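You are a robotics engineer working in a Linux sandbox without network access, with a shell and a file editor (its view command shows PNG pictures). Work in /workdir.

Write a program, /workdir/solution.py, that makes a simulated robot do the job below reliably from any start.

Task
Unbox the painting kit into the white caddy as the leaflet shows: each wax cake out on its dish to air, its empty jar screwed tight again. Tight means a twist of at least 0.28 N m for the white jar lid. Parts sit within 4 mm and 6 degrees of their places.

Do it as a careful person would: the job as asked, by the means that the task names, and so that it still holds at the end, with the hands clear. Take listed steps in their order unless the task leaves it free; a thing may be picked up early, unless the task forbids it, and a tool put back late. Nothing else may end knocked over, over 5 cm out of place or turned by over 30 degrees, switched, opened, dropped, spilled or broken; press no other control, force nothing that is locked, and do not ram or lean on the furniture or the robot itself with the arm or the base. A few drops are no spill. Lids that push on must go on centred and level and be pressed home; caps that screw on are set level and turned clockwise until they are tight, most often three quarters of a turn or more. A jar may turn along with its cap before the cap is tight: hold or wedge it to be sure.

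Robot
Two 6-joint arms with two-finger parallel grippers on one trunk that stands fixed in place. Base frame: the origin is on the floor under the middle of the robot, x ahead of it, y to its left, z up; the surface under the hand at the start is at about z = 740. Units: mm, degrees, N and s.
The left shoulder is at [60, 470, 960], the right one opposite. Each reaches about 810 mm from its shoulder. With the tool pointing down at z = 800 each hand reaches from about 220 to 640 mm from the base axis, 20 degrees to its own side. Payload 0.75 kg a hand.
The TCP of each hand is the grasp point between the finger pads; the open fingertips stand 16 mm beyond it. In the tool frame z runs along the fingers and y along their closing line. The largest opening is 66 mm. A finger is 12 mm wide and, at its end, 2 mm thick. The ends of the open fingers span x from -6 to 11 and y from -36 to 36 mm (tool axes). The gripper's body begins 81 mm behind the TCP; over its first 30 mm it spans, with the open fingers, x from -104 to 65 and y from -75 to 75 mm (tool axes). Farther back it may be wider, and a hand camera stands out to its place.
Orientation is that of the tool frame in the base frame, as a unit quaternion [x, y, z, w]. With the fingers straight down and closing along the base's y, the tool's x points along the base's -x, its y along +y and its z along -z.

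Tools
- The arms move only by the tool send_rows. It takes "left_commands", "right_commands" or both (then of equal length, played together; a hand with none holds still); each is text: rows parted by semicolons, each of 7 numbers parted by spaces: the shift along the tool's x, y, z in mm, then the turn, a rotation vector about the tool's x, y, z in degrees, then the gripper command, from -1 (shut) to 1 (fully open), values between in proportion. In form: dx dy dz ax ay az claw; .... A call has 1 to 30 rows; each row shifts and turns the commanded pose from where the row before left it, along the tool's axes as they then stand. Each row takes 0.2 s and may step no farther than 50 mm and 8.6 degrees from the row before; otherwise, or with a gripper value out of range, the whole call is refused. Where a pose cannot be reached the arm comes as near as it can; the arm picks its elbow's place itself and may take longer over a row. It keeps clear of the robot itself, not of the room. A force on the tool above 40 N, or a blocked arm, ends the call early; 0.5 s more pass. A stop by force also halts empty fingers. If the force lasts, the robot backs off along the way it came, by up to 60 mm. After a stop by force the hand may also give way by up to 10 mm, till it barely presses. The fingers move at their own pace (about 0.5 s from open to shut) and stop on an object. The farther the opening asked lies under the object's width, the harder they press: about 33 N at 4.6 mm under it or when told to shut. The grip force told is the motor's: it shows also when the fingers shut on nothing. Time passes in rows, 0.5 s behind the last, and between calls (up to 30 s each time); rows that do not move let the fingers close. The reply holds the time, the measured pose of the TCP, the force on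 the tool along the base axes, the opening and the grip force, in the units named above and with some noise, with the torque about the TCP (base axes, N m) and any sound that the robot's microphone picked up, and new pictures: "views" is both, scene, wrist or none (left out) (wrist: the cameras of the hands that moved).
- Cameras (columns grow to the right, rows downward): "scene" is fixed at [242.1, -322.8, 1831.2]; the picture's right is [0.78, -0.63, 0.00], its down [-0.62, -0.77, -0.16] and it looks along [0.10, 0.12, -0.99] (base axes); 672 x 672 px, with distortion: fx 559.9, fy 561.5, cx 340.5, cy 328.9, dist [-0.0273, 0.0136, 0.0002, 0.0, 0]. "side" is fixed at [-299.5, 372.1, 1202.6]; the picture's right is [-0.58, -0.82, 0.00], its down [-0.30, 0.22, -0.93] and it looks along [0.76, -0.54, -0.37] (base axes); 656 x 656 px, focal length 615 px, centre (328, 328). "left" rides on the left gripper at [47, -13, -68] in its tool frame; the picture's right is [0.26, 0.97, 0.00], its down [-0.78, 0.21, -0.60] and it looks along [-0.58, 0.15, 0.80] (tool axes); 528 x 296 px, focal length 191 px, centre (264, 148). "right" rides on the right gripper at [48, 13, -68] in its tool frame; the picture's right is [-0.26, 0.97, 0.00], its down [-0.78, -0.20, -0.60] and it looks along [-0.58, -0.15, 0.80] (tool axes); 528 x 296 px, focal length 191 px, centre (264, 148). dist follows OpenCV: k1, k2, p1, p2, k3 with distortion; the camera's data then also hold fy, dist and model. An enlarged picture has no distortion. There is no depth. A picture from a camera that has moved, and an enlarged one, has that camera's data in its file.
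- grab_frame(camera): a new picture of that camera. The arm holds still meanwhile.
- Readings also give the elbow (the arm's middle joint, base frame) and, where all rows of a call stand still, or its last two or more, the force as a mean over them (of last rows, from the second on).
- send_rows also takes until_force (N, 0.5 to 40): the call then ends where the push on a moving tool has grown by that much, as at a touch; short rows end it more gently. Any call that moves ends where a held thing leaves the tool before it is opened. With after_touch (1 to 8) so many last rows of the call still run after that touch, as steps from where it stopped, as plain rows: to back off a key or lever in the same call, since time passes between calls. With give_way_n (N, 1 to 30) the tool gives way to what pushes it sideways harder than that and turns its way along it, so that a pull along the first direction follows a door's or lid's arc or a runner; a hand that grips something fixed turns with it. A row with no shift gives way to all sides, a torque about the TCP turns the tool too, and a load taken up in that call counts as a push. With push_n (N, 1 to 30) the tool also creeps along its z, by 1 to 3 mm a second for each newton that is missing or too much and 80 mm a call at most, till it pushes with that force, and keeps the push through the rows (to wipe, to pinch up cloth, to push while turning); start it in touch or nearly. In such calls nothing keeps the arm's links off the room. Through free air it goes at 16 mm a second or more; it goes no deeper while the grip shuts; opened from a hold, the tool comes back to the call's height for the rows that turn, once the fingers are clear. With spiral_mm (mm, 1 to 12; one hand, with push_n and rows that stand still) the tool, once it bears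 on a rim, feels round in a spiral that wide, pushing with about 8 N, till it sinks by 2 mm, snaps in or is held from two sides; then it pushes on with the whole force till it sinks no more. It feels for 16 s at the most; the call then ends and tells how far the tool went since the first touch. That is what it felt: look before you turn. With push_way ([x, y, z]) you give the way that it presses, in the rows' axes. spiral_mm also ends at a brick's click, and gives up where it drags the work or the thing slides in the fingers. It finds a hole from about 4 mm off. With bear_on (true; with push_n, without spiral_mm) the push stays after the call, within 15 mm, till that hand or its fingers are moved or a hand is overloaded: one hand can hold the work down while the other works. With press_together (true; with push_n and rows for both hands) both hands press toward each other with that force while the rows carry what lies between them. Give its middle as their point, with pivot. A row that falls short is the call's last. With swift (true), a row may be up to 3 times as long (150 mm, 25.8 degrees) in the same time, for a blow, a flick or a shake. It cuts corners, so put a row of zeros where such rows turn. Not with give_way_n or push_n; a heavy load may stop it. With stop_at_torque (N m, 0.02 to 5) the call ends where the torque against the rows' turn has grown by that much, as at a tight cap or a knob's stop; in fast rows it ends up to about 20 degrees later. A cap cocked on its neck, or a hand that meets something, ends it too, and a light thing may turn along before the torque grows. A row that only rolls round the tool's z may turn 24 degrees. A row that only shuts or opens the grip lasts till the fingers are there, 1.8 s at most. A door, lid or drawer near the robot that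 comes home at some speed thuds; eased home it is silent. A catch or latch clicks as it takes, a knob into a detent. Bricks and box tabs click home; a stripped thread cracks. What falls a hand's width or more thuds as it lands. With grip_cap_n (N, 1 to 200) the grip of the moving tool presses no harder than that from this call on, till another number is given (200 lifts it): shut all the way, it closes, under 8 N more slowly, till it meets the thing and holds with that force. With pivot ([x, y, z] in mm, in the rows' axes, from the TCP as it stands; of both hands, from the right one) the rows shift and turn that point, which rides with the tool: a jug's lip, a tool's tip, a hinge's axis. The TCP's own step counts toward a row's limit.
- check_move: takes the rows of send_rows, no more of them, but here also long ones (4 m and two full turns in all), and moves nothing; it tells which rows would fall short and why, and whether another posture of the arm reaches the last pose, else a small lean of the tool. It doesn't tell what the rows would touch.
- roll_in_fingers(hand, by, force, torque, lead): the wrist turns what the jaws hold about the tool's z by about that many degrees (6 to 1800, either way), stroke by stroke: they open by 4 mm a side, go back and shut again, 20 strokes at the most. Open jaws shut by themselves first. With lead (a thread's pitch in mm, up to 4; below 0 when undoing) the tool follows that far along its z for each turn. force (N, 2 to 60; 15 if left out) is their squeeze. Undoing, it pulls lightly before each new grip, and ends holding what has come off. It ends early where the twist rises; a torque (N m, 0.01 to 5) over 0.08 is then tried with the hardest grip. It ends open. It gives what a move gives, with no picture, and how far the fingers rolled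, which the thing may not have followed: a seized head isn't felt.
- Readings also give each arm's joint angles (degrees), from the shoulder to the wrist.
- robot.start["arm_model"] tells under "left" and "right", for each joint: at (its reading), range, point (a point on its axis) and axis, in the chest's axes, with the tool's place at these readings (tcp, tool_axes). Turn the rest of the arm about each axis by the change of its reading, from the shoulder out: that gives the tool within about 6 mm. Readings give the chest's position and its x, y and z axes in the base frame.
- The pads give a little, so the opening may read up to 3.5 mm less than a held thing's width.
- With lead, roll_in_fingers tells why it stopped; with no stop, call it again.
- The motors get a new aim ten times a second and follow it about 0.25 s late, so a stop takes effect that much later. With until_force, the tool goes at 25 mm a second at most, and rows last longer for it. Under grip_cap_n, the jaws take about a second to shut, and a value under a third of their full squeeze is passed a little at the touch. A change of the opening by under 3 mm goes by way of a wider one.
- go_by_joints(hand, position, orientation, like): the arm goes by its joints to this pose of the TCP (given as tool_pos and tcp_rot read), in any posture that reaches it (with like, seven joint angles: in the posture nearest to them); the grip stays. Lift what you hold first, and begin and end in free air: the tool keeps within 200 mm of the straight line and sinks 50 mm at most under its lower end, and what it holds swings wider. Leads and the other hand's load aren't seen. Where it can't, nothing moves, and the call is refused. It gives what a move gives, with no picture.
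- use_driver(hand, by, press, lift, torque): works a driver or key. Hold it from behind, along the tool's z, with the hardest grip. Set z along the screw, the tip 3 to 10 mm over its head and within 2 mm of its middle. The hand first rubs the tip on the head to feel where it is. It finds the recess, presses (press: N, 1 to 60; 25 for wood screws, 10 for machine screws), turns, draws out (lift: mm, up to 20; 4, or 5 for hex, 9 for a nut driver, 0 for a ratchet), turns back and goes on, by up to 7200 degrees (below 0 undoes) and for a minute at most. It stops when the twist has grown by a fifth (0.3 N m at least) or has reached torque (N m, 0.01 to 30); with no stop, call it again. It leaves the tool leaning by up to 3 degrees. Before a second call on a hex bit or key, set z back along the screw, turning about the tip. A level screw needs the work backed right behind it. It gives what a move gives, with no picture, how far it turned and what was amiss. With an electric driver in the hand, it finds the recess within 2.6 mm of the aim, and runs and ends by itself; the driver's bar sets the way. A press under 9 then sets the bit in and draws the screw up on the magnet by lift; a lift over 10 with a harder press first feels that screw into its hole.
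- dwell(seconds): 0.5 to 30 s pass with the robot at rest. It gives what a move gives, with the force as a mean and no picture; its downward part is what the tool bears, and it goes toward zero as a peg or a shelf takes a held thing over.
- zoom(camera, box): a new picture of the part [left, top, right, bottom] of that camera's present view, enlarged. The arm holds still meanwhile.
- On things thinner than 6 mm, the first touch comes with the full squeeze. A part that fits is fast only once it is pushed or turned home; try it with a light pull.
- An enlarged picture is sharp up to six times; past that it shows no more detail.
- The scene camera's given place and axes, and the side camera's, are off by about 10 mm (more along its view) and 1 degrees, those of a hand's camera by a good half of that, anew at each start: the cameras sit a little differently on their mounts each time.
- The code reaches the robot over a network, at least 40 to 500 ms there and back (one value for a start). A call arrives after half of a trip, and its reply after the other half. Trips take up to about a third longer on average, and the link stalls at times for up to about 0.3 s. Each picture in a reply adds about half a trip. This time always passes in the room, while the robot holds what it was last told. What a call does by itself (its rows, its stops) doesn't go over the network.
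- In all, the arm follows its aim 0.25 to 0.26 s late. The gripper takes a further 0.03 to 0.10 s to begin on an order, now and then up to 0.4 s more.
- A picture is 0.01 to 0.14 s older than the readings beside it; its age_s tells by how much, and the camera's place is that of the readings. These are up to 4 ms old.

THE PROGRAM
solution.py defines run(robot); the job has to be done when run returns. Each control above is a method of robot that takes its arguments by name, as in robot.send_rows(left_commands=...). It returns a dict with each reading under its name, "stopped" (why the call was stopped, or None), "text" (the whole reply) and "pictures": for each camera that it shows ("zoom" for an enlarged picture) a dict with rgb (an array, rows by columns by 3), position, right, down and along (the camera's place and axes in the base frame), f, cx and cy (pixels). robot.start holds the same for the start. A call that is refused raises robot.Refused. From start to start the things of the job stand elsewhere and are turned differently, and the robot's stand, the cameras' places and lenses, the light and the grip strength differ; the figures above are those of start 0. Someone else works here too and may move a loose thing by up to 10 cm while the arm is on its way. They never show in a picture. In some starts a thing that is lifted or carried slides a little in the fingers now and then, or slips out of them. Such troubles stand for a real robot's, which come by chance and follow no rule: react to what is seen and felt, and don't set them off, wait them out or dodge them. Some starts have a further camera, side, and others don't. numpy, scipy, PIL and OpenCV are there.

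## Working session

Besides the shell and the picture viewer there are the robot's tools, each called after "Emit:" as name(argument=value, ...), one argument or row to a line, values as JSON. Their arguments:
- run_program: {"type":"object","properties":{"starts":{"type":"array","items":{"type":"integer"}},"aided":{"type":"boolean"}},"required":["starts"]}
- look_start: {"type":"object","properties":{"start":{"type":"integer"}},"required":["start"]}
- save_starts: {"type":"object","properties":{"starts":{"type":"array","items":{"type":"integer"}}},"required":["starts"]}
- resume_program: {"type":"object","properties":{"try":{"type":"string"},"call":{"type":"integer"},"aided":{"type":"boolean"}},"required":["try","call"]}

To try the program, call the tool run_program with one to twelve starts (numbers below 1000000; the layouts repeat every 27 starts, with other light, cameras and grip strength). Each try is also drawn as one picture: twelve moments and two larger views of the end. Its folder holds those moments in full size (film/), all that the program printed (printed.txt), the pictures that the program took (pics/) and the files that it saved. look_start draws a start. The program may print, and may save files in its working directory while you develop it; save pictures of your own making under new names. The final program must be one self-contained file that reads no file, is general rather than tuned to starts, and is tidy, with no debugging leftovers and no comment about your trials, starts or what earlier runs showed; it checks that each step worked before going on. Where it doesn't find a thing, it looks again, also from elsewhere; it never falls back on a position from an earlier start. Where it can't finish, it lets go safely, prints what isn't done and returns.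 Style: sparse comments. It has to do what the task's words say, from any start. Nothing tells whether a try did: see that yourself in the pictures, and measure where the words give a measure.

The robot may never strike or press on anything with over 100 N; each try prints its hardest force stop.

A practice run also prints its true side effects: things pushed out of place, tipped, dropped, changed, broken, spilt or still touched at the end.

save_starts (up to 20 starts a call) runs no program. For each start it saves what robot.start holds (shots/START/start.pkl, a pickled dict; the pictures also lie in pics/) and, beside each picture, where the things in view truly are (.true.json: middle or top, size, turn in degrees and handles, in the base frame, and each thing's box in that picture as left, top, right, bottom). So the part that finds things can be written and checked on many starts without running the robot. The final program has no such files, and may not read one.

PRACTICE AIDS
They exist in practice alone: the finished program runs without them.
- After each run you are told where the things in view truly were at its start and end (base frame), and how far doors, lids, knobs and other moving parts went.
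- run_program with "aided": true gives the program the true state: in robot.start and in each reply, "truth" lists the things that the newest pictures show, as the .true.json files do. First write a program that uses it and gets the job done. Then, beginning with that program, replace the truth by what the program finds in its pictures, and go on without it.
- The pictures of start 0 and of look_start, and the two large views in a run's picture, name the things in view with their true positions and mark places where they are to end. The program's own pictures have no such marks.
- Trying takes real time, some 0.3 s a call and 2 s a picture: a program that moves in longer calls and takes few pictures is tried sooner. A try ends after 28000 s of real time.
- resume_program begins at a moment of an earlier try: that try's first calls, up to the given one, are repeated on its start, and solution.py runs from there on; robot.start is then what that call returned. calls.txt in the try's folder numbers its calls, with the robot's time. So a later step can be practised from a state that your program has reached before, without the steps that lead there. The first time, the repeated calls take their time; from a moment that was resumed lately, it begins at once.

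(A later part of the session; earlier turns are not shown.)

```bash
cd /workdir && cat src/g_things.py src/h_detect.py
```

```text
# ---------------------------------------------------------------- the parts of the kit
# A part's frame starts in its middle, with z up as the part is to stand in the caddy.

BACKGROUND = vec(195, 188, 172)
BEADS = {"pink": vec(125, 45, 70), "blue": vec(40, 48, 80)}
SMOKE, STEEL = vec(135, 130, 118), vec(110, 110, 105)
PLASTIC_HUE = {"pink": (26.0, 15.0), "blue": (113.0, 20.0)}
TWEEZERS_SHAPE = ((-60, 2.1, 1.2), (-38, 4.1, 2.5), (-25, 5, 2.5), (10, 5, 2.2), (57, 4.5, 1.5))


def flanks(radii, low, high, eye, inner, outer, count):
    """The two outlines of a cone or cylinder that stands along z."""
    half = np.degrees(np.arccos(min(radii[0] / max(norm(eye[:2]), 1e-6), 1)))
    normals = [flat(heading(eye) + s * half) for s in (1, -1)]
    e = join([segment(n * radii[0] + Z * low, n * radii[1] + Z * high, n, inner, outer, count) for n in normals])
    return e if half > 20 else e[:0]


def rounded(e, eye, radius):
    """Moves points from a square edge to where it shows once it is rounded."""
    graze = unit(np.cross(e.t, eye - e.p))
    graze *= np.sign((graze * e.n).sum(1, keepdims=True))
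    e.p = e.p + radius * (np.where(e.tag[:, None] == CREASE, e.n, graze) - np.sqrt(2) * e.n)
    return e


def rim(radius, z, way, eye, inner, outer, count, bevel=0.4, crease=False):
    """What shows of the edge round a cylinder's top (way 1) or bottom (way -1)."""
    e = circle(Z * z, radius, inner, outer, count)
    flank, face = (unit(eye - e.p) * e.n).sum(1) > 0.1, (eye[2] - z) * way > 0
    e.n = unit(e.n + way * Z)
    e.step[flank & face], e.tag[flank & face] = 0, CREASE
    return rounded(e[(flank != face) | (flank & face & crease)], eye, bevel)


def rough(e):
    e.tag[:] = ROUGH
    return e


def filling(radius, heights):
    return np.array([flat(a) * radius + Z * z for z in heights for a in (0, 90, 180, 270)])


class Grip:
    """The tool's pose on a part: leaning by tilt, its fingertips so far beyond a point that lies between them."""

    def __init__(self, point, tilt, beyond, width, cost=0.0, turn=0.0):
        R = about_z(turn) @ about_y(tilt) @ DOWN
        self.pose, self.width, self.cost, self.tilt = Pose(point - R @ (PAD_X, 0, TIP - beyond), R), width, cost, abs(tilt)


def either_way(*tilts):
    return sorted({s * t for t in tilts for s in (1, -1)}, key=abs)


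def down_to(drop, tilt):
    """How far leaning fingertips reach when their lower corner is to be so far under a point."""
    return (drop - 5 * abs(np.sin(np.radians(tilt)))) / np.cos(np.radians(tilt))


class Thing:
    period, yaw, squeeze, fall = 0.0, 0.0, 30, 0.3
    leans, props, lying = (0.0,), (), ()
    hue, tolerance, least = 0.0, 15.0, 0.17

    def __init__(self, colour=None):
        self.colour, self.name = colour, " ".join(filter(None, (colour, self.noun)))
        self.pose, self.level, self.placed, self.surprises, self.doubted = None, True, False, 0, False

    def tint(self, red, blue, light, shade):
        """How much each pixel looks like this part, if shadows may darken it by shade."""
        off = np.abs(wrap(np.degrees(np.arctan2(blue + 0.03, red)) - self.hue))
        return np.clip(2 - off / self.tolerance, 0, 1) * np.clip(np.hypot(red, blue + 0.03) / self.least * 2 - 1, 0, 1)

    def body(self, pose=None):
        return self.solids.moved(pose or self.pose)

    def goals(self, site):
        return [site.poses["caddy"] * Pose(mouth + Z * (self.half - self.sink), about_z(self.yaw)) for mouth in self.mouths]

    def stances(self):
        """Orientations in which it can rest, each with whether that is on a level surface."""
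        for lean in self.leans + self.props:
            span = self.period if lean % 180 == 0 else 360.0
            sweep = np.radians(span) * self.solids.half.max() * (abs(np.sin(np.radians(lean))) if lean % 180 else 1)
            for turn in np.linspace(0, span, int(max(sweep, 2 * span / 360 * self.half * np.pi * (lean == 90)) / 4.2) + 1, endpoint=False):
                yield about_z(turn) @ about_y(lean), lean in self.leans

    def depth(self, R):
        """How far its lowest point lies under its middle."""
        s, down = self.solids, -R[2]
        reach = np.abs(down @ s.axes) * s.half
        reach[s.is_round, :2] = (np.hypot(*reach[s.is_round, :2].T) / 2)[:, None]
        return float((s.centre @ down + reach.sum(1)).max())


class Cake(Thing):
    noun, half, sink, play, squeeze, fall = "wax cake", 5.0, 4.0, 1.5, 5, 2.4
    grips = [Grip(Z * 2.5, t, down_to(4.8, t), 29, (t / 22) ** 2) for t in (0, 12, -12, 24, -24, 34)]
    solids, core = cylinder(14.5, -5, 5), np.vstack([filling(12, (2,)), filling(9, (0,)) @ about_z(45)])

    def __init__(self, colour):
        super().__init__(colour)
        self.hue, self.mouths = {"pink": 5.0, "blue": 137.0}[colour], [DISH[colour]]

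    def outline(self, eye):
        c = WAX[self.colour]
        up = np.sign(eye[2])
        return join([flanks((14.5, 14.5), -4, 4, eye, c, HUE, 2), rim(14.5, 5 * up, up, eye, c, HUE, 36, 1.0, True),
                     rough(rim(14.4, -5 * up, -up, eye, 0.6 * c, BACKGROUND, 28, 1.0))])


class Jar(Thing):
    noun, half, sink, play, mouths = "jar", 15.5, 8.0, 0.7, WELLS
    grips = [Grip(Z * 9.5, t, 7, 43, (t / 30) ** 2) for t in either_way(0, 12, 24, 32, 40, 46, 52, 58)]
    grips += [Grip(Z * 11, t, 6, 43, 5) for t in either_way(49, 52, 55)]
    grips += [Grip(Z * 9.5, t, 7, 43, 6) for t in either_way(70, 82, 94, 106, 118)]
    grips += [Grip(Z * -7, t, 6, 38, 8) for t in either_way(132, 144)]
    leans, props, lying = (0.0, 82.5, 180.0), (20.0,), (82.5,)
    tight = False
    solids, core = cylinder(21.5, 3.5, 15.5) + cylinder(19, -15.5, 3.5), np.vstack([filling(14, (13,)), filling(6, (11,))])

    def tint(self, red, blue, light, shade):
        return np.clip(2 - np.hypot(red - 0.01, blue + 0.05) / 0.11, 0, 1) * np.clip((light + shade - 4.2) / 0.3, 0, 1)

    def outline(self, eye):
        lid = join([flanks((21.3, 21.3), 4, 15, eye, WHITE, None, 3), rim(21.5, 15.5, 1, eye, WHITE, None, 44, crease=True),
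                    rim(21.3, 3.5, -1, eye, WHITE, None, 36, crease=True)])
        glass = flanks((19, 19), -15, 3, eye, SMOKE, BACKGROUND, 5) + rim(19.3, -15.5, -1, eye, SMOKE, BACKGROUND, 32)
        return lid + rough(glass)[~cylinder(25, 3.5, 15.5).hides(glass.p, eye, 0)]


class Tray(Thing):
    noun, half, sink, play, mouths, period, yaw, squeeze = "lilac tray", 8.0, 5.0, 0.8, BEDS, 180.0, 90.0, 20
    grips = [Grip(vec(x, 0, 4), t, down_to(5.5, t), 48, (t / 30) ** 2 + (x / 14) ** 2) for t in (0, 15, -15, 30, -30) for x in (0, 20, -20)]
    grips += [Grip(vec(0, y, 4), t, down_to(5.5, t), 2.4, 8 + (t / 30) ** 2) for t in (0, 25, -25) for y in (22.8, -22.8)]
    hue, tolerance, least = 58.0, 14.0, 0.15
    solids, core = open_box(44, 24, 2.4, -8, -4, 8), np.mgrid[-36:37:18, -15:16:15, 0:1].reshape(3, -1).T

    def tint(self, red, blue, light, shade):
        return super().tint(red, blue, light, shade) * np.clip((light + shade - 4.3) / 0.3, 0, 1)

    def outline(self, eye):
        parts = []
        for out, along, reach, half in sides((44, 24)):
            def line(inset, z, n, inner, outer, tag=0, gap=4.0):
                middle, ends = out * (reach - inset) + Z * z, along * (half - 2)
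                return segment(middle - ends, middle + ends, unit(n), inner, outer, int(2 * half / gap), tag)

            if unit(eye - out * reach) @ out > 0.15:
                parts += [rounded(line(0, 8, out + Z, LILAC, 0.75 * LILAC, CREASE), eye, 0.6),
                          rounded(line(0, -8, out - Z, 0.6 * LILAC, BACKGROUND, ROUGH), eye, 2.0)]
            else:
                parts += [rounded(line(0, 8, out + Z, LILAC, HUE), eye, 0.6), line(1.8, 7.8, out + Z, 0.65 * LILAC, LILAC, gap=8.0)]
        return join(parts)


class Tube(Thing):
    noun, half, sink, play = "tube", 27.0, 25.0, 0.8
    grips = [Grip(Z * 20, t, 7, 25, (t / 35) ** 2 + (0 < t < 50) + 2 * (20 < t < 50)) for t in either_way(0, 12, 24, 32, 40, 46, 52, 60)]
    grips += [Grip(Z * 0, t, 6, 24, 6) for t in either_way(70, 82, 94, 106, 118, 130)]
    grips += [Grip(Z * -16, t, 7, 24, 8) for t in either_way(132, 144)]
    leans, props, lying = (0.0, 90.0, 180.0), (72.0, 102.0), (90.0,)
    solids, core = cylinder(12.5, -27, 27), np.vstack([filling(9, (24, 21)), filling(5, (22,)), filling(4, (-8,))])

    def __init__(self, colour):
        super().__init__(colour)
        (self.hue, self.tolerance), self.mouths = PLASTIC_HUE[colour], [TUBE_HOLE[colour]]

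    def outline(self, eye):
        c, b = PLASTIC[self.colour], BEADS[self.colour]
        cap = join([flanks((12.4, 12.4), 16, 27, eye, c, HUE, 4), rim(12.5, 27, 1, eye, c, HUE, 32, 0.8, True),
                    rim(12.3, 16.4, -1, eye, c, None, 20)[:None if eye[2] > 16 else 0]])
        beads = flanks((11, 11), -25, 12, eye, b, BACKGROUND, 9) + rim(11, -25.5, -1, eye, b, BACKGROUND, 16)
        return cap + rough(beads)[~cylinder(14.5, 16, 27).hides(beads.p, eye, 0)]


class Pen(Thing):
    noun, half, sink, play = "pen", 60.0, 44.0, 1.5
    grips = [Grip(Z * z, t, 7, 10, (t < 0) * 4 + ((abs(t) - 45) / 14) ** 2 + 1.5 * (z > 4))
             for z in (4, 12) for t in either_way(45, 52, 60, 68)]
    grips += [Grip(Z * 6, t, down_to(4, 90 - abs(t)), 10, 8) for t in either_way(60, 68, 80, 92, 104, 116)]
    leans = (90.0,)
    solids = cylinder(6.4, -46, -7.5) + cylinder(5.5, -7.5, 60) + cylinder(3, -53, -46) + cylinder(1.2, -60, -53)
    core = filling(1.5, (-48, 0, 14, 28, 42, 54))

    def __init__(self, colour):
        super().__init__(colour)
        (self.hue, self.tolerance), self.mouths = PLASTIC_HUE[colour], [PEN_HOLE[colour]]

    def outline(self, eye):
        c = PLASTIC[self.colour]
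        e = join([flanks((4.8, 4.8), -6, 58, eye, c, HUE, 16), flanks((1.8, 5), -53, -46, eye, c, HUE, 3),
                  flanks((6.1, 6.1), -42, -10, eye, WHITE, None, 7), rim(4.7, 59.6, 1, eye, c, HUE, 14, 1.0),
                  rim(6.1, -45, -1, eye, WHITE, None, 16)[:None if eye[2] > 0 else 0]])
        for z, way in ((-7.2, -1), (-44.3, 1)):
            joint = circle(Z * z, 5.1, c, WHITE, 18)
            joint = joint[(unit(eye - joint.p) * joint.n).sum(1) > (0.12 if (eye[2] - z) * way < 0 else 0.55)]
            joint.n[:] = way * Z
            e = e + joint
        return e


class Tweezers(Thing):
    noun, half, sink, play, mouths, period = "tweezers", 60.0, 44.0, 0.9, [SLOT], 180.0
    grips = [Grip(Z * 8, t, 7, 10, (t < 0) * 4 + ((abs(t) - 45) / 14) ** 2) for t in either_way(45, 52, 60, 68)]
    grips += [Grip(Z * -5, t, down_to(2, 90 - abs(t)), 10, 8) for t in either_way(60, 68, 80, 92, 104, 116)]
    leans = (90.0,)
    solids = box((-2.5, 2.5), (-5, 5), (-38, 60)) + box((-2, 2), (-3.2, 3.2), (-60, -38))
    core = filling(1.0, (-32, -15, 0, 15, 30, 45, 55))

    def tint(self, red, blue, light, shade):
        return np.clip(2 - np.hypot(red - 0.01, blue + 0.05) / 0.08, 0, 1) * np.clip((5.15 - light) / 0.15, 0, 1)

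    def outline(self, eye):
        face, parts = np.sign(eye[0]), []
        for s in (1, -1):
            for (z0, y0, x0), (z1, y1, x1), count in zip(TWEEZERS_SHAPE, TWEEZERS_SHAPE[1:], (6, 3, 8, 10)):
                side = -face if s * eye[1] > 5 else face
                parts.append(segment((side * x0, s * y0, z0), (side * x1, s * y1, z1), s * Y, STEEL, None, count))
        end = -face if eye[2] > 60 else face
        return join(parts + [segment((face * 2.5, -4, -38), (face * 2.5, 4, -38), -Z, STEEL, WHITE, 8),
                             segment((1.5 * end, -2.5, 60), (1.5 * end, 2.5, 60), Z, STEEL, None, 4)])


# ---------------------------------------------------------------- finding the parts in a picture

ZONE = np.mgrid[-225:226:2.5, -480:481:2.5, BOARD:BOARD + 1].reshape(3, -1).T


def without_spin(thing, R, cov):
    if not thing.period:
        keep = np.eye(3) - np.outer(R[:, 2], R[:, 2])
        cov[3:, 3:] = keep @ cov[3:, 3:] @ keep + 1e-3 * np.eye(3)
    return cov


def spread_of(thing, R, shift, height, lean, turn):
    """Covariance of a nudge of a part's pose."""
    return without_spin(thing, R, np.diag(vec(shift, shift, height, lean, lean, turn) ** 2))


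def over_ring(view, colour, points):
    """Which points are seen against one of the caddy's rings of this colour."""
    eye, points = view.caddy.inv()(view.pose.p), view.caddy.inv()(points)
    over = np.zeros(len(points), bool)
    for centre, radius in [(p, r) for c, p, r in RINGS if c == colour]:
        behind = eye + (points - eye) * ((centre[2] - eye[2]) / np.minimum(points[:, 2:] - eye[2], -1e-3))
        over |= np.abs(np.linalg.norm(behind - centre, axis=1) - radius - 2.6) < 2.0 + 1.5 / view.scale(view.caddy(centre))
    return over


class Sighting:
    """A part's pose as fitted to a view, from a start and a prior; quality is near 1 for a perfect match."""

    def __init__(self, thing, view, around, start, cov, reach, level=False, prior=None):
        prior = prior or start
        scale = view.scale(start.p)
        first = float(np.clip(reach * scale, 3, 16))
        pose, around = start, around.near(start.p, thing.half + 110)
        for reaches in ((first, 0.7 * first + 0.6, 0.4 * first + 1), (0.25 * first + 1.5, 2)):
            e = thing.outline(pose.inv()(view.pose.p))
            sight = ~around.hides(pose(e.p), view.pose.p, 1.2) & ~over_ring(view, thing.colour, pose(e.p))
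            fit = fit_edges(lambda x: [(view, e.moved(prior.nudged(x)), None, sight)], pose.minus(prior), cov, reaches, np.zeros(6))
            pose = prior.nudged(fit.x)
        core = pose(thing.core)
        uv = view.project(core)
        shown = view.open_at(uv) & ~around.hides(core, view.pose.p, 1.2)
        self.tint = view.tint(thing, uv)[shown].mean() if shown.any() else 0.0
        self.shown = fit.seen.mean()
        weight = np.where(fit.tags == ROUGH, 0.35, 1.0)
        self.share = weight @ fit.found / (weight @ (0.1 + 0.9 * fit.seen) + 1.5)
        self.quality = self.share * min(0.2 + 1.3 * self.tint, 1.0)
        self.evidence = weight @ (1.3 * fit.found - 0.3 * fit.seen)
        self.pose, self.cov, self.level = pose, fit.cov, level


class Finder:
    """Looks for parts in one view, round a point of interest."""

    def __init__(self, view, site, point):
        self.view, self.around, self.floors = view, site.solids(), site.solids()
        self.rack, known_edges = RACK_TOP.moved(site.poses["right carton"]), site.edges(view)
        blur = max(1.2 * view.scale(point), 1.0)
        level = log_colours(view.img, blur, 10)
        self.slopes = [cv2.Sobel(level, -1, dx, 1 - dx, scale=blur * 0.31) for dx in (1, 0)]
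        self.mask = (view.hidden > 0.5).astype(np.uint8)
        for a, b in zip(*(view.project(known_edges.p + s * known_edges.t).round().astype(int).tolist() for s in (-3.5, 3.5))):
            cv2.line(self.mask, a, b, 1, int(2 * blur) + 1)
        self.sharp = sum(np.einsum("ijk,ijk->ij", s, s) for s in self.slopes) > 0.14 ** 2

    def add(self, thing):
        """Takes a part as found, so that its outline is not mistaken for another."""
        body = thing.body()
        self.around = self.around + body
        if isinstance(thing, Tray):
            self.floors, body = self.floors + body[:int(thing.level)], body[1:]
        for k in range(len(body.half)):
            hull = cv2.convexHull(self.view.project(body[k:k + 1].skin(8)).round().clip(-5000, 5000).astype(np.int32))
            cv2.fillConvexPoly(self.mask, hull, 1)
            cv2.polylines(self.mask, [hull], True, 1, 5)

    def resting(self, thing, xy, R):
        points = np.c_[np.atleast_2d(xy)[:, :2], np.zeros(len(np.atleast_2d(xy)))]
        points[:, 2] = (self.floors + self.rack[:int(thing.half > 50)]).top(points, 4) + thing.depth(R)
        return points

    def candidates(self, thing, places, count):
        """The resting poses at these places whose outlines match best."""
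        view, found = self.view, []
        tint = np.where(view.hidden > 0.5, np.float32(0.45), view.tint(thing))
        size = int(40 * view.scale(places.mean(0))) + 1
        busy = cv2.blur((self.sharp & (self.mask == 0)).astype(np.float32), (size, size))
        near = cv2.dilate(tint * (1 - self.mask), np.ones((size // 2 + 1,) * 2))
        uv = view.project(self.resting(thing, places, next(thing.stances())[0]))
        places = places[view.inside(uv) & (view.sample(uv, near) > 0.7) & (view.sample(uv, busy) > 0.05)]
        cells = places[:, :2] // (0.1 * (view.pose.p[2] - BOARD) + 15)
        for cell in np.unique(cells, axis=0):
            floor = self.resting(thing, places[(cells == cell).all(1)], np.eye(3)) - Z * thing.half
            for R, level in thing.stances():
                points = floor + Z * thing.depth(R)
                colour = view.sample(view.project(points[:, None] + thing.core @ R.T), tint).mean(1)
                points, colour = points[colour > 0.45], colour[colour > 0.45]
                if len(points):
                    score = self.outline_match(thing, points, R) * np.minimum(colour + 0.2, 1)
                    found += [(score[k], Pose(points[k], R), level) for k in np.argsort(-score)[:2] if score[k] > 0.2]
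        best = []
        for _, pose, level in sorted(found, key=lambda f: -f[0]):
            rivals = [b for b, _ in best if norm(b.p - pose.p) < 25]
            if len(rivals) < 3 and all(angle(b.R[:, 2], pose.R[:, 2]) > 15 or norm(b.p - pose.p) > 8 for b in rivals):
                best.append((pose, level))
                if len(best) == count:
                    break
        return best

    def outline_match(self, thing, points, R):
        view, middle = self.view, Pose(points.mean(0), R)
        e = thing.outline(middle.inv()(view.pose.p))[::2]
        _, t, n = image_normals(view, e.moved(middle))
        uv = view.project(points[:, None] + e.p @ R.T)
        gx, gy = (view.sample(uv, s) for s in self.slopes)
        step, sideways = (gx * d[:, :1] + gy * d[:, 1:] for d in (n, t))
        size = np.linalg.norm(e.step, axis=1)
        strength = np.where(size > 0, (step * unit(e.step)).sum(2), np.linalg.norm(step, axis=2)) - 0.7 * np.linalg.norm(sideways, axis=2)
        match = np.clip(strength / np.maximum(0.45 * size, 0.2), 0, 1)
        return np.where(view.sample(uv, self.mask) > 0, 0.25, match).mean(1)

    def sight(self, thing, pose, level, reach=4.0):
        """The best fit near a resting pose: level if that will do, else leaning."""
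        view, around = self.view, self.around
        first = Sighting(thing, view, around, pose, spread_of(thing, pose.R, 6, 0.3, 0.3, 10), reach, level)
        if level and not 0.2 < first.quality < 0.8:
            return first
        starts = [first.pose] + [first.pose.nudged(np.r_[0, 0, 4, 17 * flat(a)]) for a in range(0, 360, 60) if level and thing.leans[0] == 0]
        loose = max((Sighting(thing, view, around, s, spread_of(thing, s.R, 8, 5, 12, 12), reach) for s in starts), key=lambda s: s.quality)
        loose.quality -= 0.1
        return self.seat(thing, loose) if not level or loose.quality > first.quality + 0.05 else first

    def seat(self, thing, sighting):
        """Slides a leaning part along the line of sight till it rests on something."""
        ray, skin = unit(sighting.pose.p - self.view.pose.p), sighting.pose(thing.solids.skin(6))
        around, slides = self.around.near(sighting.pose.p, thing.half + 60), np.arange(-12, 12.1, 0.5)
        doubt = np.sqrt(ray @ sighting.cov[:3, :3] @ ray)
        gaps = vec(*[around.distance(skin + s * ray).min() for s in slides])
        sighting.pose = sighting.pose.shifted(ray * slides[((slides / doubt) ** 2 + np.minimum((gaps / 1.5) ** 2, 9)).argmin()])
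        return sighting

    def is_propped(self, thing, pose):
        """Whether a leaning part touches something on the side that would fall."""
        skin = pose(thing.solids.skin(4))
        low = unit((skin[skin[:, 2].argmin()] - pose.p) * (1, 1, 0))
        return self.around.distance(skin[(skin - pose.p) @ low < 2]).min(initial=NEVER) < 2.0

    def find(self, thing, places, count=4):
        """Sightings of a part at distinct places, the best first."""
        best, found, skin = [], [self.sight(thing, *c) for c in self.candidates(thing, places, count)], thing.solids.skin(4)
        for s in found:
            s.quality -= min(0.8 * (self.around.distance(s.pose(skin)) < -1.1).mean(), 0.25)
        for s in sorted(found, key=lambda s: -s.quality):
            if all(norm(s.pose.p - b.pose.p) > 25 for b in best):
                best.append(s)
        return best

    def search(self, thing):
        """As find, over the whole table; long parts are first looked for on their rack."""
        found = self.find(thing, ZONE[self.rack.top(ZONE) > 0], 6) if thing.half > 50 else []
        return found if found and found[0].quality > 0.6 else self.find(thing, ZONE, 10)
```

```bash
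cd /workdir && cat src/i_plan.py
```

```text
# ---------------------------------------------------------------- choosing an arm, a grip and a way

STAND = box((-300, 165), (-600, 600), (0, 835))  # in the base frame
WALL = box((-900, 900), (-900, -600), (0, 2000))  # in the work frame
WRIST_ROOM = 64.0
FINGER_STEPS = 0, 2.5, 5, 8, 11, 15, 19, 24, 29, 35, 42, 50, 58, 66
FINGER_POINTS = 18 * len(FINGER_STEPS)
CAMERA_SIGHT = vec(-0.58, 0, 0.81)
DETOURS = (0, 0), (4, 0), (8, 0), (14, 0), (22, 0), (32, 0), (8, 14), (15, 28), (24, 42)


def hand_body(side):
    body = box((-33, 25), (-75, 75), (-110, -81)) + box((42, 68), (-13 * side - 12, -13 * side + 12), (-96, -68))
    return body + box((-35, 35), (-40, 40), (-200, -110)) + box((-23, 23), (-21, 21), (-16, 16)).moved(Pose((-83.5, 0, -130), about_y(-25)))


@functools.lru_cache(maxsize=None)
def hand_shape(side, width):
    """Points on the hand, and the room that each is to be given."""
    points = []
    for s in (1, -1):
        for back in FINGER_STEPS:
            near_in, near_out, far_in, far_out = finger_section(s, width, back)
            points += [np.linspace(near_in, far_in, 4), np.linspace(near_out, far_out, 5)]
    points = np.vstack(points + [hand_body(side).skin(14)])
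    return points, np.clip(0.1 * (4 - points[:, 2]), 0, 7)


def hand_solids(arm):
    """An arm's hand and what it holds, as something to keep away from."""
    solids = hand_body(arm.side) + box((-20, 22), (-56, 56), (-81, -20)) + box((-12, 14), (-38, 38), (-20, TIP))
    return (solids + arm.load.body(arm.hold) if arm.load else solids).moved(arm.pose)


def aligned(thing, pose, grip, tool):
    """The tool's pose for this grip on a part at this pose, spun to lie nearest to the given tool."""
    spin = heading(pose.R.T @ tool.R[:, 1]) - heading(grip.R[:, 1])
    if thing.period:
        spin = thing.period * round(spin / thing.period)
    return pose * Pose(R=about_z(spin)) * grip


def way_in(tool):
    """Upward, in the plane of the fingers."""
    return unit(Z - tool.R[:, 1] * tool.R[2, 1])


class Stop:
    """A tool pose at which a part is taken or left, with the opening of the fingers there."""

    def __init__(self, tool, q, opening, cost):
        self.tool, self.q, self.opening, self.cost = tool, q, opening, cost


class Transfer:
    def __init__(self, thing, arm, grip, pick, goal, drop, final):
        self.thing, self.arm, self.grip, self.pick, self.goal, self.drop, self.final = thing, arm, grip, pick, goal, drop, final
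        self.cost = grip.cost + pick.cost + drop.cost


class Planner:
    def __init__(self, rig, things):
        self.rig, self.things, self.foreign = rig, things, None

    def bodies(self, *without):
        return sum((t.body() for t in self.things if t.pose is not None and t not in without), Solids())

    def furniture(self):
        return WALL + STAND.moved(self.rig.from_base)

    def obstacles(self, *without):
        return self.bodies(*without) + self.rig.site.solids() + self.furniture()

    def wrist_room(self, tool):
        return self.furniture().distance([tool(-HAND * Z)])[0]

    def intrusion(self, points):
        """How deep points reach into the room over unknown things that stand round the board."""
        cells = (points[:, :2] + FIELD) / FOREIGN_CELL
        depth = ndimage.map_coordinates(self.foreign, cells.T, order=1, mode="nearest") + 12
        return float(np.minimum(depth, TABLE + 150 - points[:, 2]).max(initial=0))

    def posture_cost(self, q, tool):
        margin = 0 if q is None else min(*(q - Q_LOW), *(Q_HIGH - q))
        if margin < 4 or q[2] < 38 or abs(q[4]) < 14 or abs(q[3]) > 120:
            return NEVER
        sight, room = angle(tool.R @ CAMERA_SIGHT, -Z), self.wrist_room(tool) - WRIST_ROOM
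        strain = vec(70 - q[2], 32 - abs(q[4]), abs(q[5]) - 145, abs(q[3]) - 20, sight - 25, 20 - room) / (16, 9, 12, 50, 22, 10)
        return float((np.maximum(strain, 0) ** 2).sum()) + (q[4] < 0) + 10 * (margin < 7) if room > 0 else NEVER

    def room_cost(self, arm, thing, pose, tool, width, obstacles):
        """The best opening of the fingers at this pose, and the cost of how narrow things are there."""
        obstacles, best = obstacles.near(tool((0, 0, -70)), 190), (NEVER, OPEN)
        for spare, extra in ((12, 0), (8, 0.6), (5, 2.5)):
            opening = min(width + spare, OPEN)
            points, room = hand_shape(arm.side, opening)
            closing = [hand_shape(arm.side, width + more)[0][:FINGER_POINTS] for more in range(0, spare, 4)]
            swept, rooms = tool(np.vstack([points] + closing)), np.r_[room, np.tile(room[:FINGER_POINTS], len(closing))]
            clear = np.array([obstacles.distance(swept + way_in(tool) * h) for h in (0, 3, 12, 28)])
            gaps = (clear - rooms).min(1)
            own = (thing.body(pose).distance(tool(points) + way_in(tool) * h) - 0.3 * room for h in (0, 12))
            if (clear - rooms / 2).min() > 0.3 and all(gap.min() > 0.5 for gap in own):
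                narrow = 0.5 * max(5 - min(gaps[1:]), 0) ** 2 + 20 * (min(gaps) < 0.3)
                best = min(best, (extra + narrow + 0.5 * self.intrusion(swept), opening))
            if not -4 < min(gaps) < 2.5:
                break
        hidden = obstacles.hides([pose.p + Z * thing.depth(pose.R)], tool((47, 0, -68)) + 30 * Z)[0]
        return best[0] + 6 * hidden, best[1]

    def stop(self, arm, thing, pose, grip, obstacles, limit=NEVER):
        """The best way for an arm to have this grip on a part at this pose, or None."""
        if not thing.period:
            pose = Pose(pose.p, about_z(heading(pose.R[:, 2])) @ about_y(angle(pose.R[:, 2], Z)))
        tools = [pose * Pose(R=about_z(spin)) * grip.pose for spin in np.arange(0, 360, thing.period or 10)]
        tools = [t for t in tools if t.R[2, 2] < -0.3 and abs(t.R[2, 1]) < 0.42]
        joints = [arm.joints_for(t, exact=False) for t in tools]
        costs = [self.posture_cost(q, t) + 12 * t.R[2, 1] ** 2 for q, t in zip(joints, tools)]
        best = None
        for k in np.argsort(costs):
            if costs[k] >= limit:
                break
            over = tools[k].shifted(way_in(tools[k]) * max(hover_height(thing, pose, tools[k]), thing.sink + 24))
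            if self.posture_cost(arm.joints_for(over, joints[k], False), over) < NEVER:
                cost, opening = self.room_cost(arm, thing, pose, tools[k], grip.width, obstacles)
                if costs[k] + cost < limit:
                    limit, best = costs[k] + cost, Stop(tools[k], joints[k], opening, costs[k] + cost)
        return best

    def picks(self, thing, pose, obstacles):
        found = [(arm, grip, self.stop(arm, thing, pose, grip, obstacles, 60)) for arm in self.rig.arms.values() for grip in thing.grips]
        return [f for f in found if f[2]]

    def best(self, thing, picks, goals, obstacles, final, drops):
        """The cheapest transfer by one of these picks to one of these poses; drops keeps what has been worked out."""
        best = None
        for arm, grip, pick in sorted(picks, key=lambda p: p[1].cost + p[2].cost):
            for goal in goals:
                if best is None or grip.cost + pick.cost < best.cost:
                    if (arm, grip, goal) not in drops:
                        drops[arm, grip, goal] = self.stop(arm, thing, goal.shifted(Z * thing.fall * final), grip, obstacles, 60)
                    drop = drops[arm, grip, goal]
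                    if drop and (best is None or grip.cost + pick.cost + drop.cost < best.cost):
                        best = Transfer(thing, arm, grip, pick, goal, drop, final)
        return best

    def free_spots(self, thing, obstacles, lean, in_cartons, room=14):
        """Poses at which a part can be set down with room round it; a lying part turns its top end to a shoulder."""
        site, poses = self.rig.site, []
        spots = [site.poses["caddy"]((-137, y, BOARD)) for y in range(-120, 121, 30)]
        if in_cartons:
            spots += [site.poses[side + " carton"]((x, y, FLOOR)) for side in SIDE for x in (-85, -30, 25, 80) for y in (-55, 0, 55)]
        for p in spots:
            turns = [heading(self.rig.from_base(shoulder(s)) - p) for s in (1, -1)] if lean else {0.0, thing.yaw}
            turns = [*turns, 90, -90] if thing.half > 50 else turns
            poses += [Pose(p + Z * thing.depth(R), R) for R in (about_z(turn) @ about_y(lean) for turn in turns)]
        return [p for p in poses if self.room_round(thing, p, obstacles) > room]

    def room_round(self, thing, pose, obstacles):
        tall = obstacles[obstacles.centre[:, 2] + obstacles.half.min(1) > FLOOR + 1]
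        return tall.distance(pose(thing.solids.skin(8))).min()

    def lift_way(self, thing, obstacles):
        """The direction in which a part comes up most freely, and how deep it would still cut into something."""
        skin, near = thing.pose(thing.solids.skin(5)), obstacles.near(thing.pose.p, thing.half + 70)
        start = min(near.distance(skin).min(), 0)
        ways = [Z] + [unit(Z + slope * flat(a)) for slope in (0.4, 0.9) for a in range(0, 360, 45)]
        cuts = [max(start - min(near.distance(skin + h * way).min() for h in (3, 6, 10, 16, 24)), 0) for way in ways]
        k = int(np.argmin([max(c, 0.4) + 2 * (1 - w[2]) for c, w in zip(cuts, ways)]))
        return ways[k], cuts[k]

    def free_goals(self, thing):
        others = [t for t in self.things if t is not thing and t.pose is not None]
        skin = thing.solids.skin(6)
        return [g for g in thing.goals(self.rig.site)
                if all(t.body().distance(g(skin) + h * Z).min() > 0 for t in others for h in (0, 12, 30))]

    def toward_goal(self, thing, obstacles):
        """The next transfer that takes a part to its place: straight there, or to where another grip can take over."""
        goals, drops = self.free_goals(thing), {}
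        if not goals or self.lift_way(thing, obstacles)[1] > 1.5:
            return None
        picks = self.picks(thing, thing.pose, obstacles)
        best = self.best(thing, picks, goals, obstacles, True, drops)
        cost = best.cost if best else NEVER
        enough = 11
        for lean, in_cartons in [(lean, far) for lean in thing.leans[:1] + thing.lying for far in (False, True)]:
            for spot in self.free_spots(thing, obstacles, lean, in_cartons) if picks and cost > enough else ():
                first = self.best(thing, picks, [spot], obstacles, False, drops)
                if first and first.cost + 7 < cost and norm(spot.minus(thing.pose)) > 25:
                    second = self.best(thing, self.picks(thing, spot, obstacles), goals, obstacles, True, drops)
                    if second and first.cost + second.cost + 6 < cost:
                        best, cost = first, first.cost + second.cost + 6
            enough = 30
        if best:
            best.total = cost
        return best

    def aside(self, thing, clear_of):
        """A transfer that takes a part out of the way of a point."""
        obstacles = self.obstacles(thing)
        if self.lift_way(thing, obstacles)[1] > 2.5:
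            return None
        picks = self.picks(thing, thing.pose, obstacles)
        spots = [s for s in self.free_spots(thing, obstacles, thing.leans[0], True) if norm(s.p - clear_of) > 90]
        return self.best(thing, picks, spots, obstacles, False, {})

    def next_transfer(self, thing):
        best = self.toward_goal(thing, self.obstacles(thing))
        if best and best.total < 30:
            return best
        points = [thing.pose.p] + [g.p for g in thing.goals(self.rig.site)]
        loose = [(t.body().distance(points).min(), k) for k, t in enumerate(self.things) if t is not thing and t.pose and not t.placed]
        for gap, k in sorted(loose):
            if gap < thing.solids.half[:, :2].max() + 22:
                move = self.aside(self.things[k], thing.pose.p)
                if move and (best is None or move.cost + 12 < best.total):
                    return move
        return best

    def nudge(self, cake):
        """The arm, the first pose and the stroke with which shut fingertips slide a hemmed-in cake into the open."""
        obstacles = self.obstacles(cake).near(cake.pose.p, 260)
        skin, crowd = cake.pose(cake.solids.skin(4)) + Z, obstacles + cake.body()
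        ways = [a for a in range(0, 360, 15) if obstacles.distance(skin + 12 * flat(a)).min() > 0]
        ways = [a for a in ways if any(stop.cost < 12 for _, _, stop in self.picks(cake, cake.pose.shifted(10 * flat(a)), obstacles))]
        best = NEVER, None
        for arm, bearing, gap, tilt, turn in itertools.product(self.rig.arms.values(), range(0, 360, 6), (19, 20, 21), (0, 15, -15), (90, -90)):
            way = min(ways, key=lambda a: abs(wrap(bearing + 180 - a)), default=bearing)
            off, tool = wrap(bearing + 180 - way), Pose(cake.pose.p) * Grip(gap * flat(bearing), tilt, down_to(-1, tilt), 0, turn=bearing + turn).pose
            if abs(off) < 75:
                points, room = hand_shape(arm.side, 0)
                stroke, points = flat(way + off / 3) * (gap - 6 + 11 * (off / 70) ** 2), tool(points)
                clear = min((solids.distance(points + shift) - room).min()
                            for solids, shift in ((crowd, 0), (crowd, 4 * Z), (crowd, 25 * Z), (obstacles, stroke / 2), (obstacles, stroke)))
                cost = self.posture_cost(arm.joints_for(tool, exact=False), tool) + (off / 40) ** 2 + 3 * max(3 - clear, 0) ** 2
                if clear > 0.8 and cost < best[0]:
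                    best = cost, (arm, tool, stroke)
        return best[1]

    def route(self, arm, goal):
        """Joint angles from where the arm is to the goal, raised and drawn in on the way as far as it takes to keep clear."""
        points = hand_shape(arm.side, round(max(arm.width, arm.opening)))[0][::5]
        if arm.load:
            points = np.vstack([points, arm.hold(arm.load.solids.skin(12))])
        obstacles, best = self.obstacles(arm.load), (NEVER, None)
        other = next(hand_solids(other) for other in self.rig.arms.values() if other is not arm)
        for lift, fold in DETOURS:
            swerve = max(lift, fold)
            count = int(np.abs((goal - arm.q) / (4.5, 4.5, 5, 7, 7, 7)).max() * 1.15 + swerve / 2) + 3
            share, edge = np.linspace(0, 1, count + 1), min(swerve / 2.5 / count, 0.4) + 1e-9
            path = arm.q + np.outer(smooth((share - 0.6 * edge) / (1 - 1.2 * edge)), goal - arm.q)
            path[:, 1:3] += np.outer(smooth(np.minimum(share, 1 - share) / edge), (-lift, fold))
            path[1:-1, 1] = np.maximum(path[1:-1, 1], Q_LOW[1] + 4)
            tools = [arm.true_pose(q) for q in path]
            clouds = np.array([t(points) for t in tools])
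            gaps = vec(*[min(obstacles.near(t.p, 260).distance(c).min(), 30 - self.intrusion(c), other.distance(c).min() - 15)
                         for t, c in zip(tools, clouds)])
            wanted = np.minimum(*[gaps[k] + 0.3 * np.linalg.norm(clouds - clouds[k], axis=2).max(1) for k in (0, -1)]).clip(None, 28)
            lack = (wanted - gaps).max() if not fold or path[:, 2].max() < Q_HIGH[2] - 2 else NEVER
            if lack < best[0] - 1:
                best = lack, path[1:]
            if lack < 4:
                break
        return list(best[1])


def smooth(share):
    t = np.clip(share, 0, 1)
    return 0.3 * t + 0.7 * (3 - 2 * t) * t * t


def hover_height(thing, pose, tool):
    """How far over a grip the fingertips are well clear of the part."""
    return float(max(pose.p[2] + thing.depth(-pose.R) - tool((PAD_X, 0, TIP))[2], 6) + 24)
```

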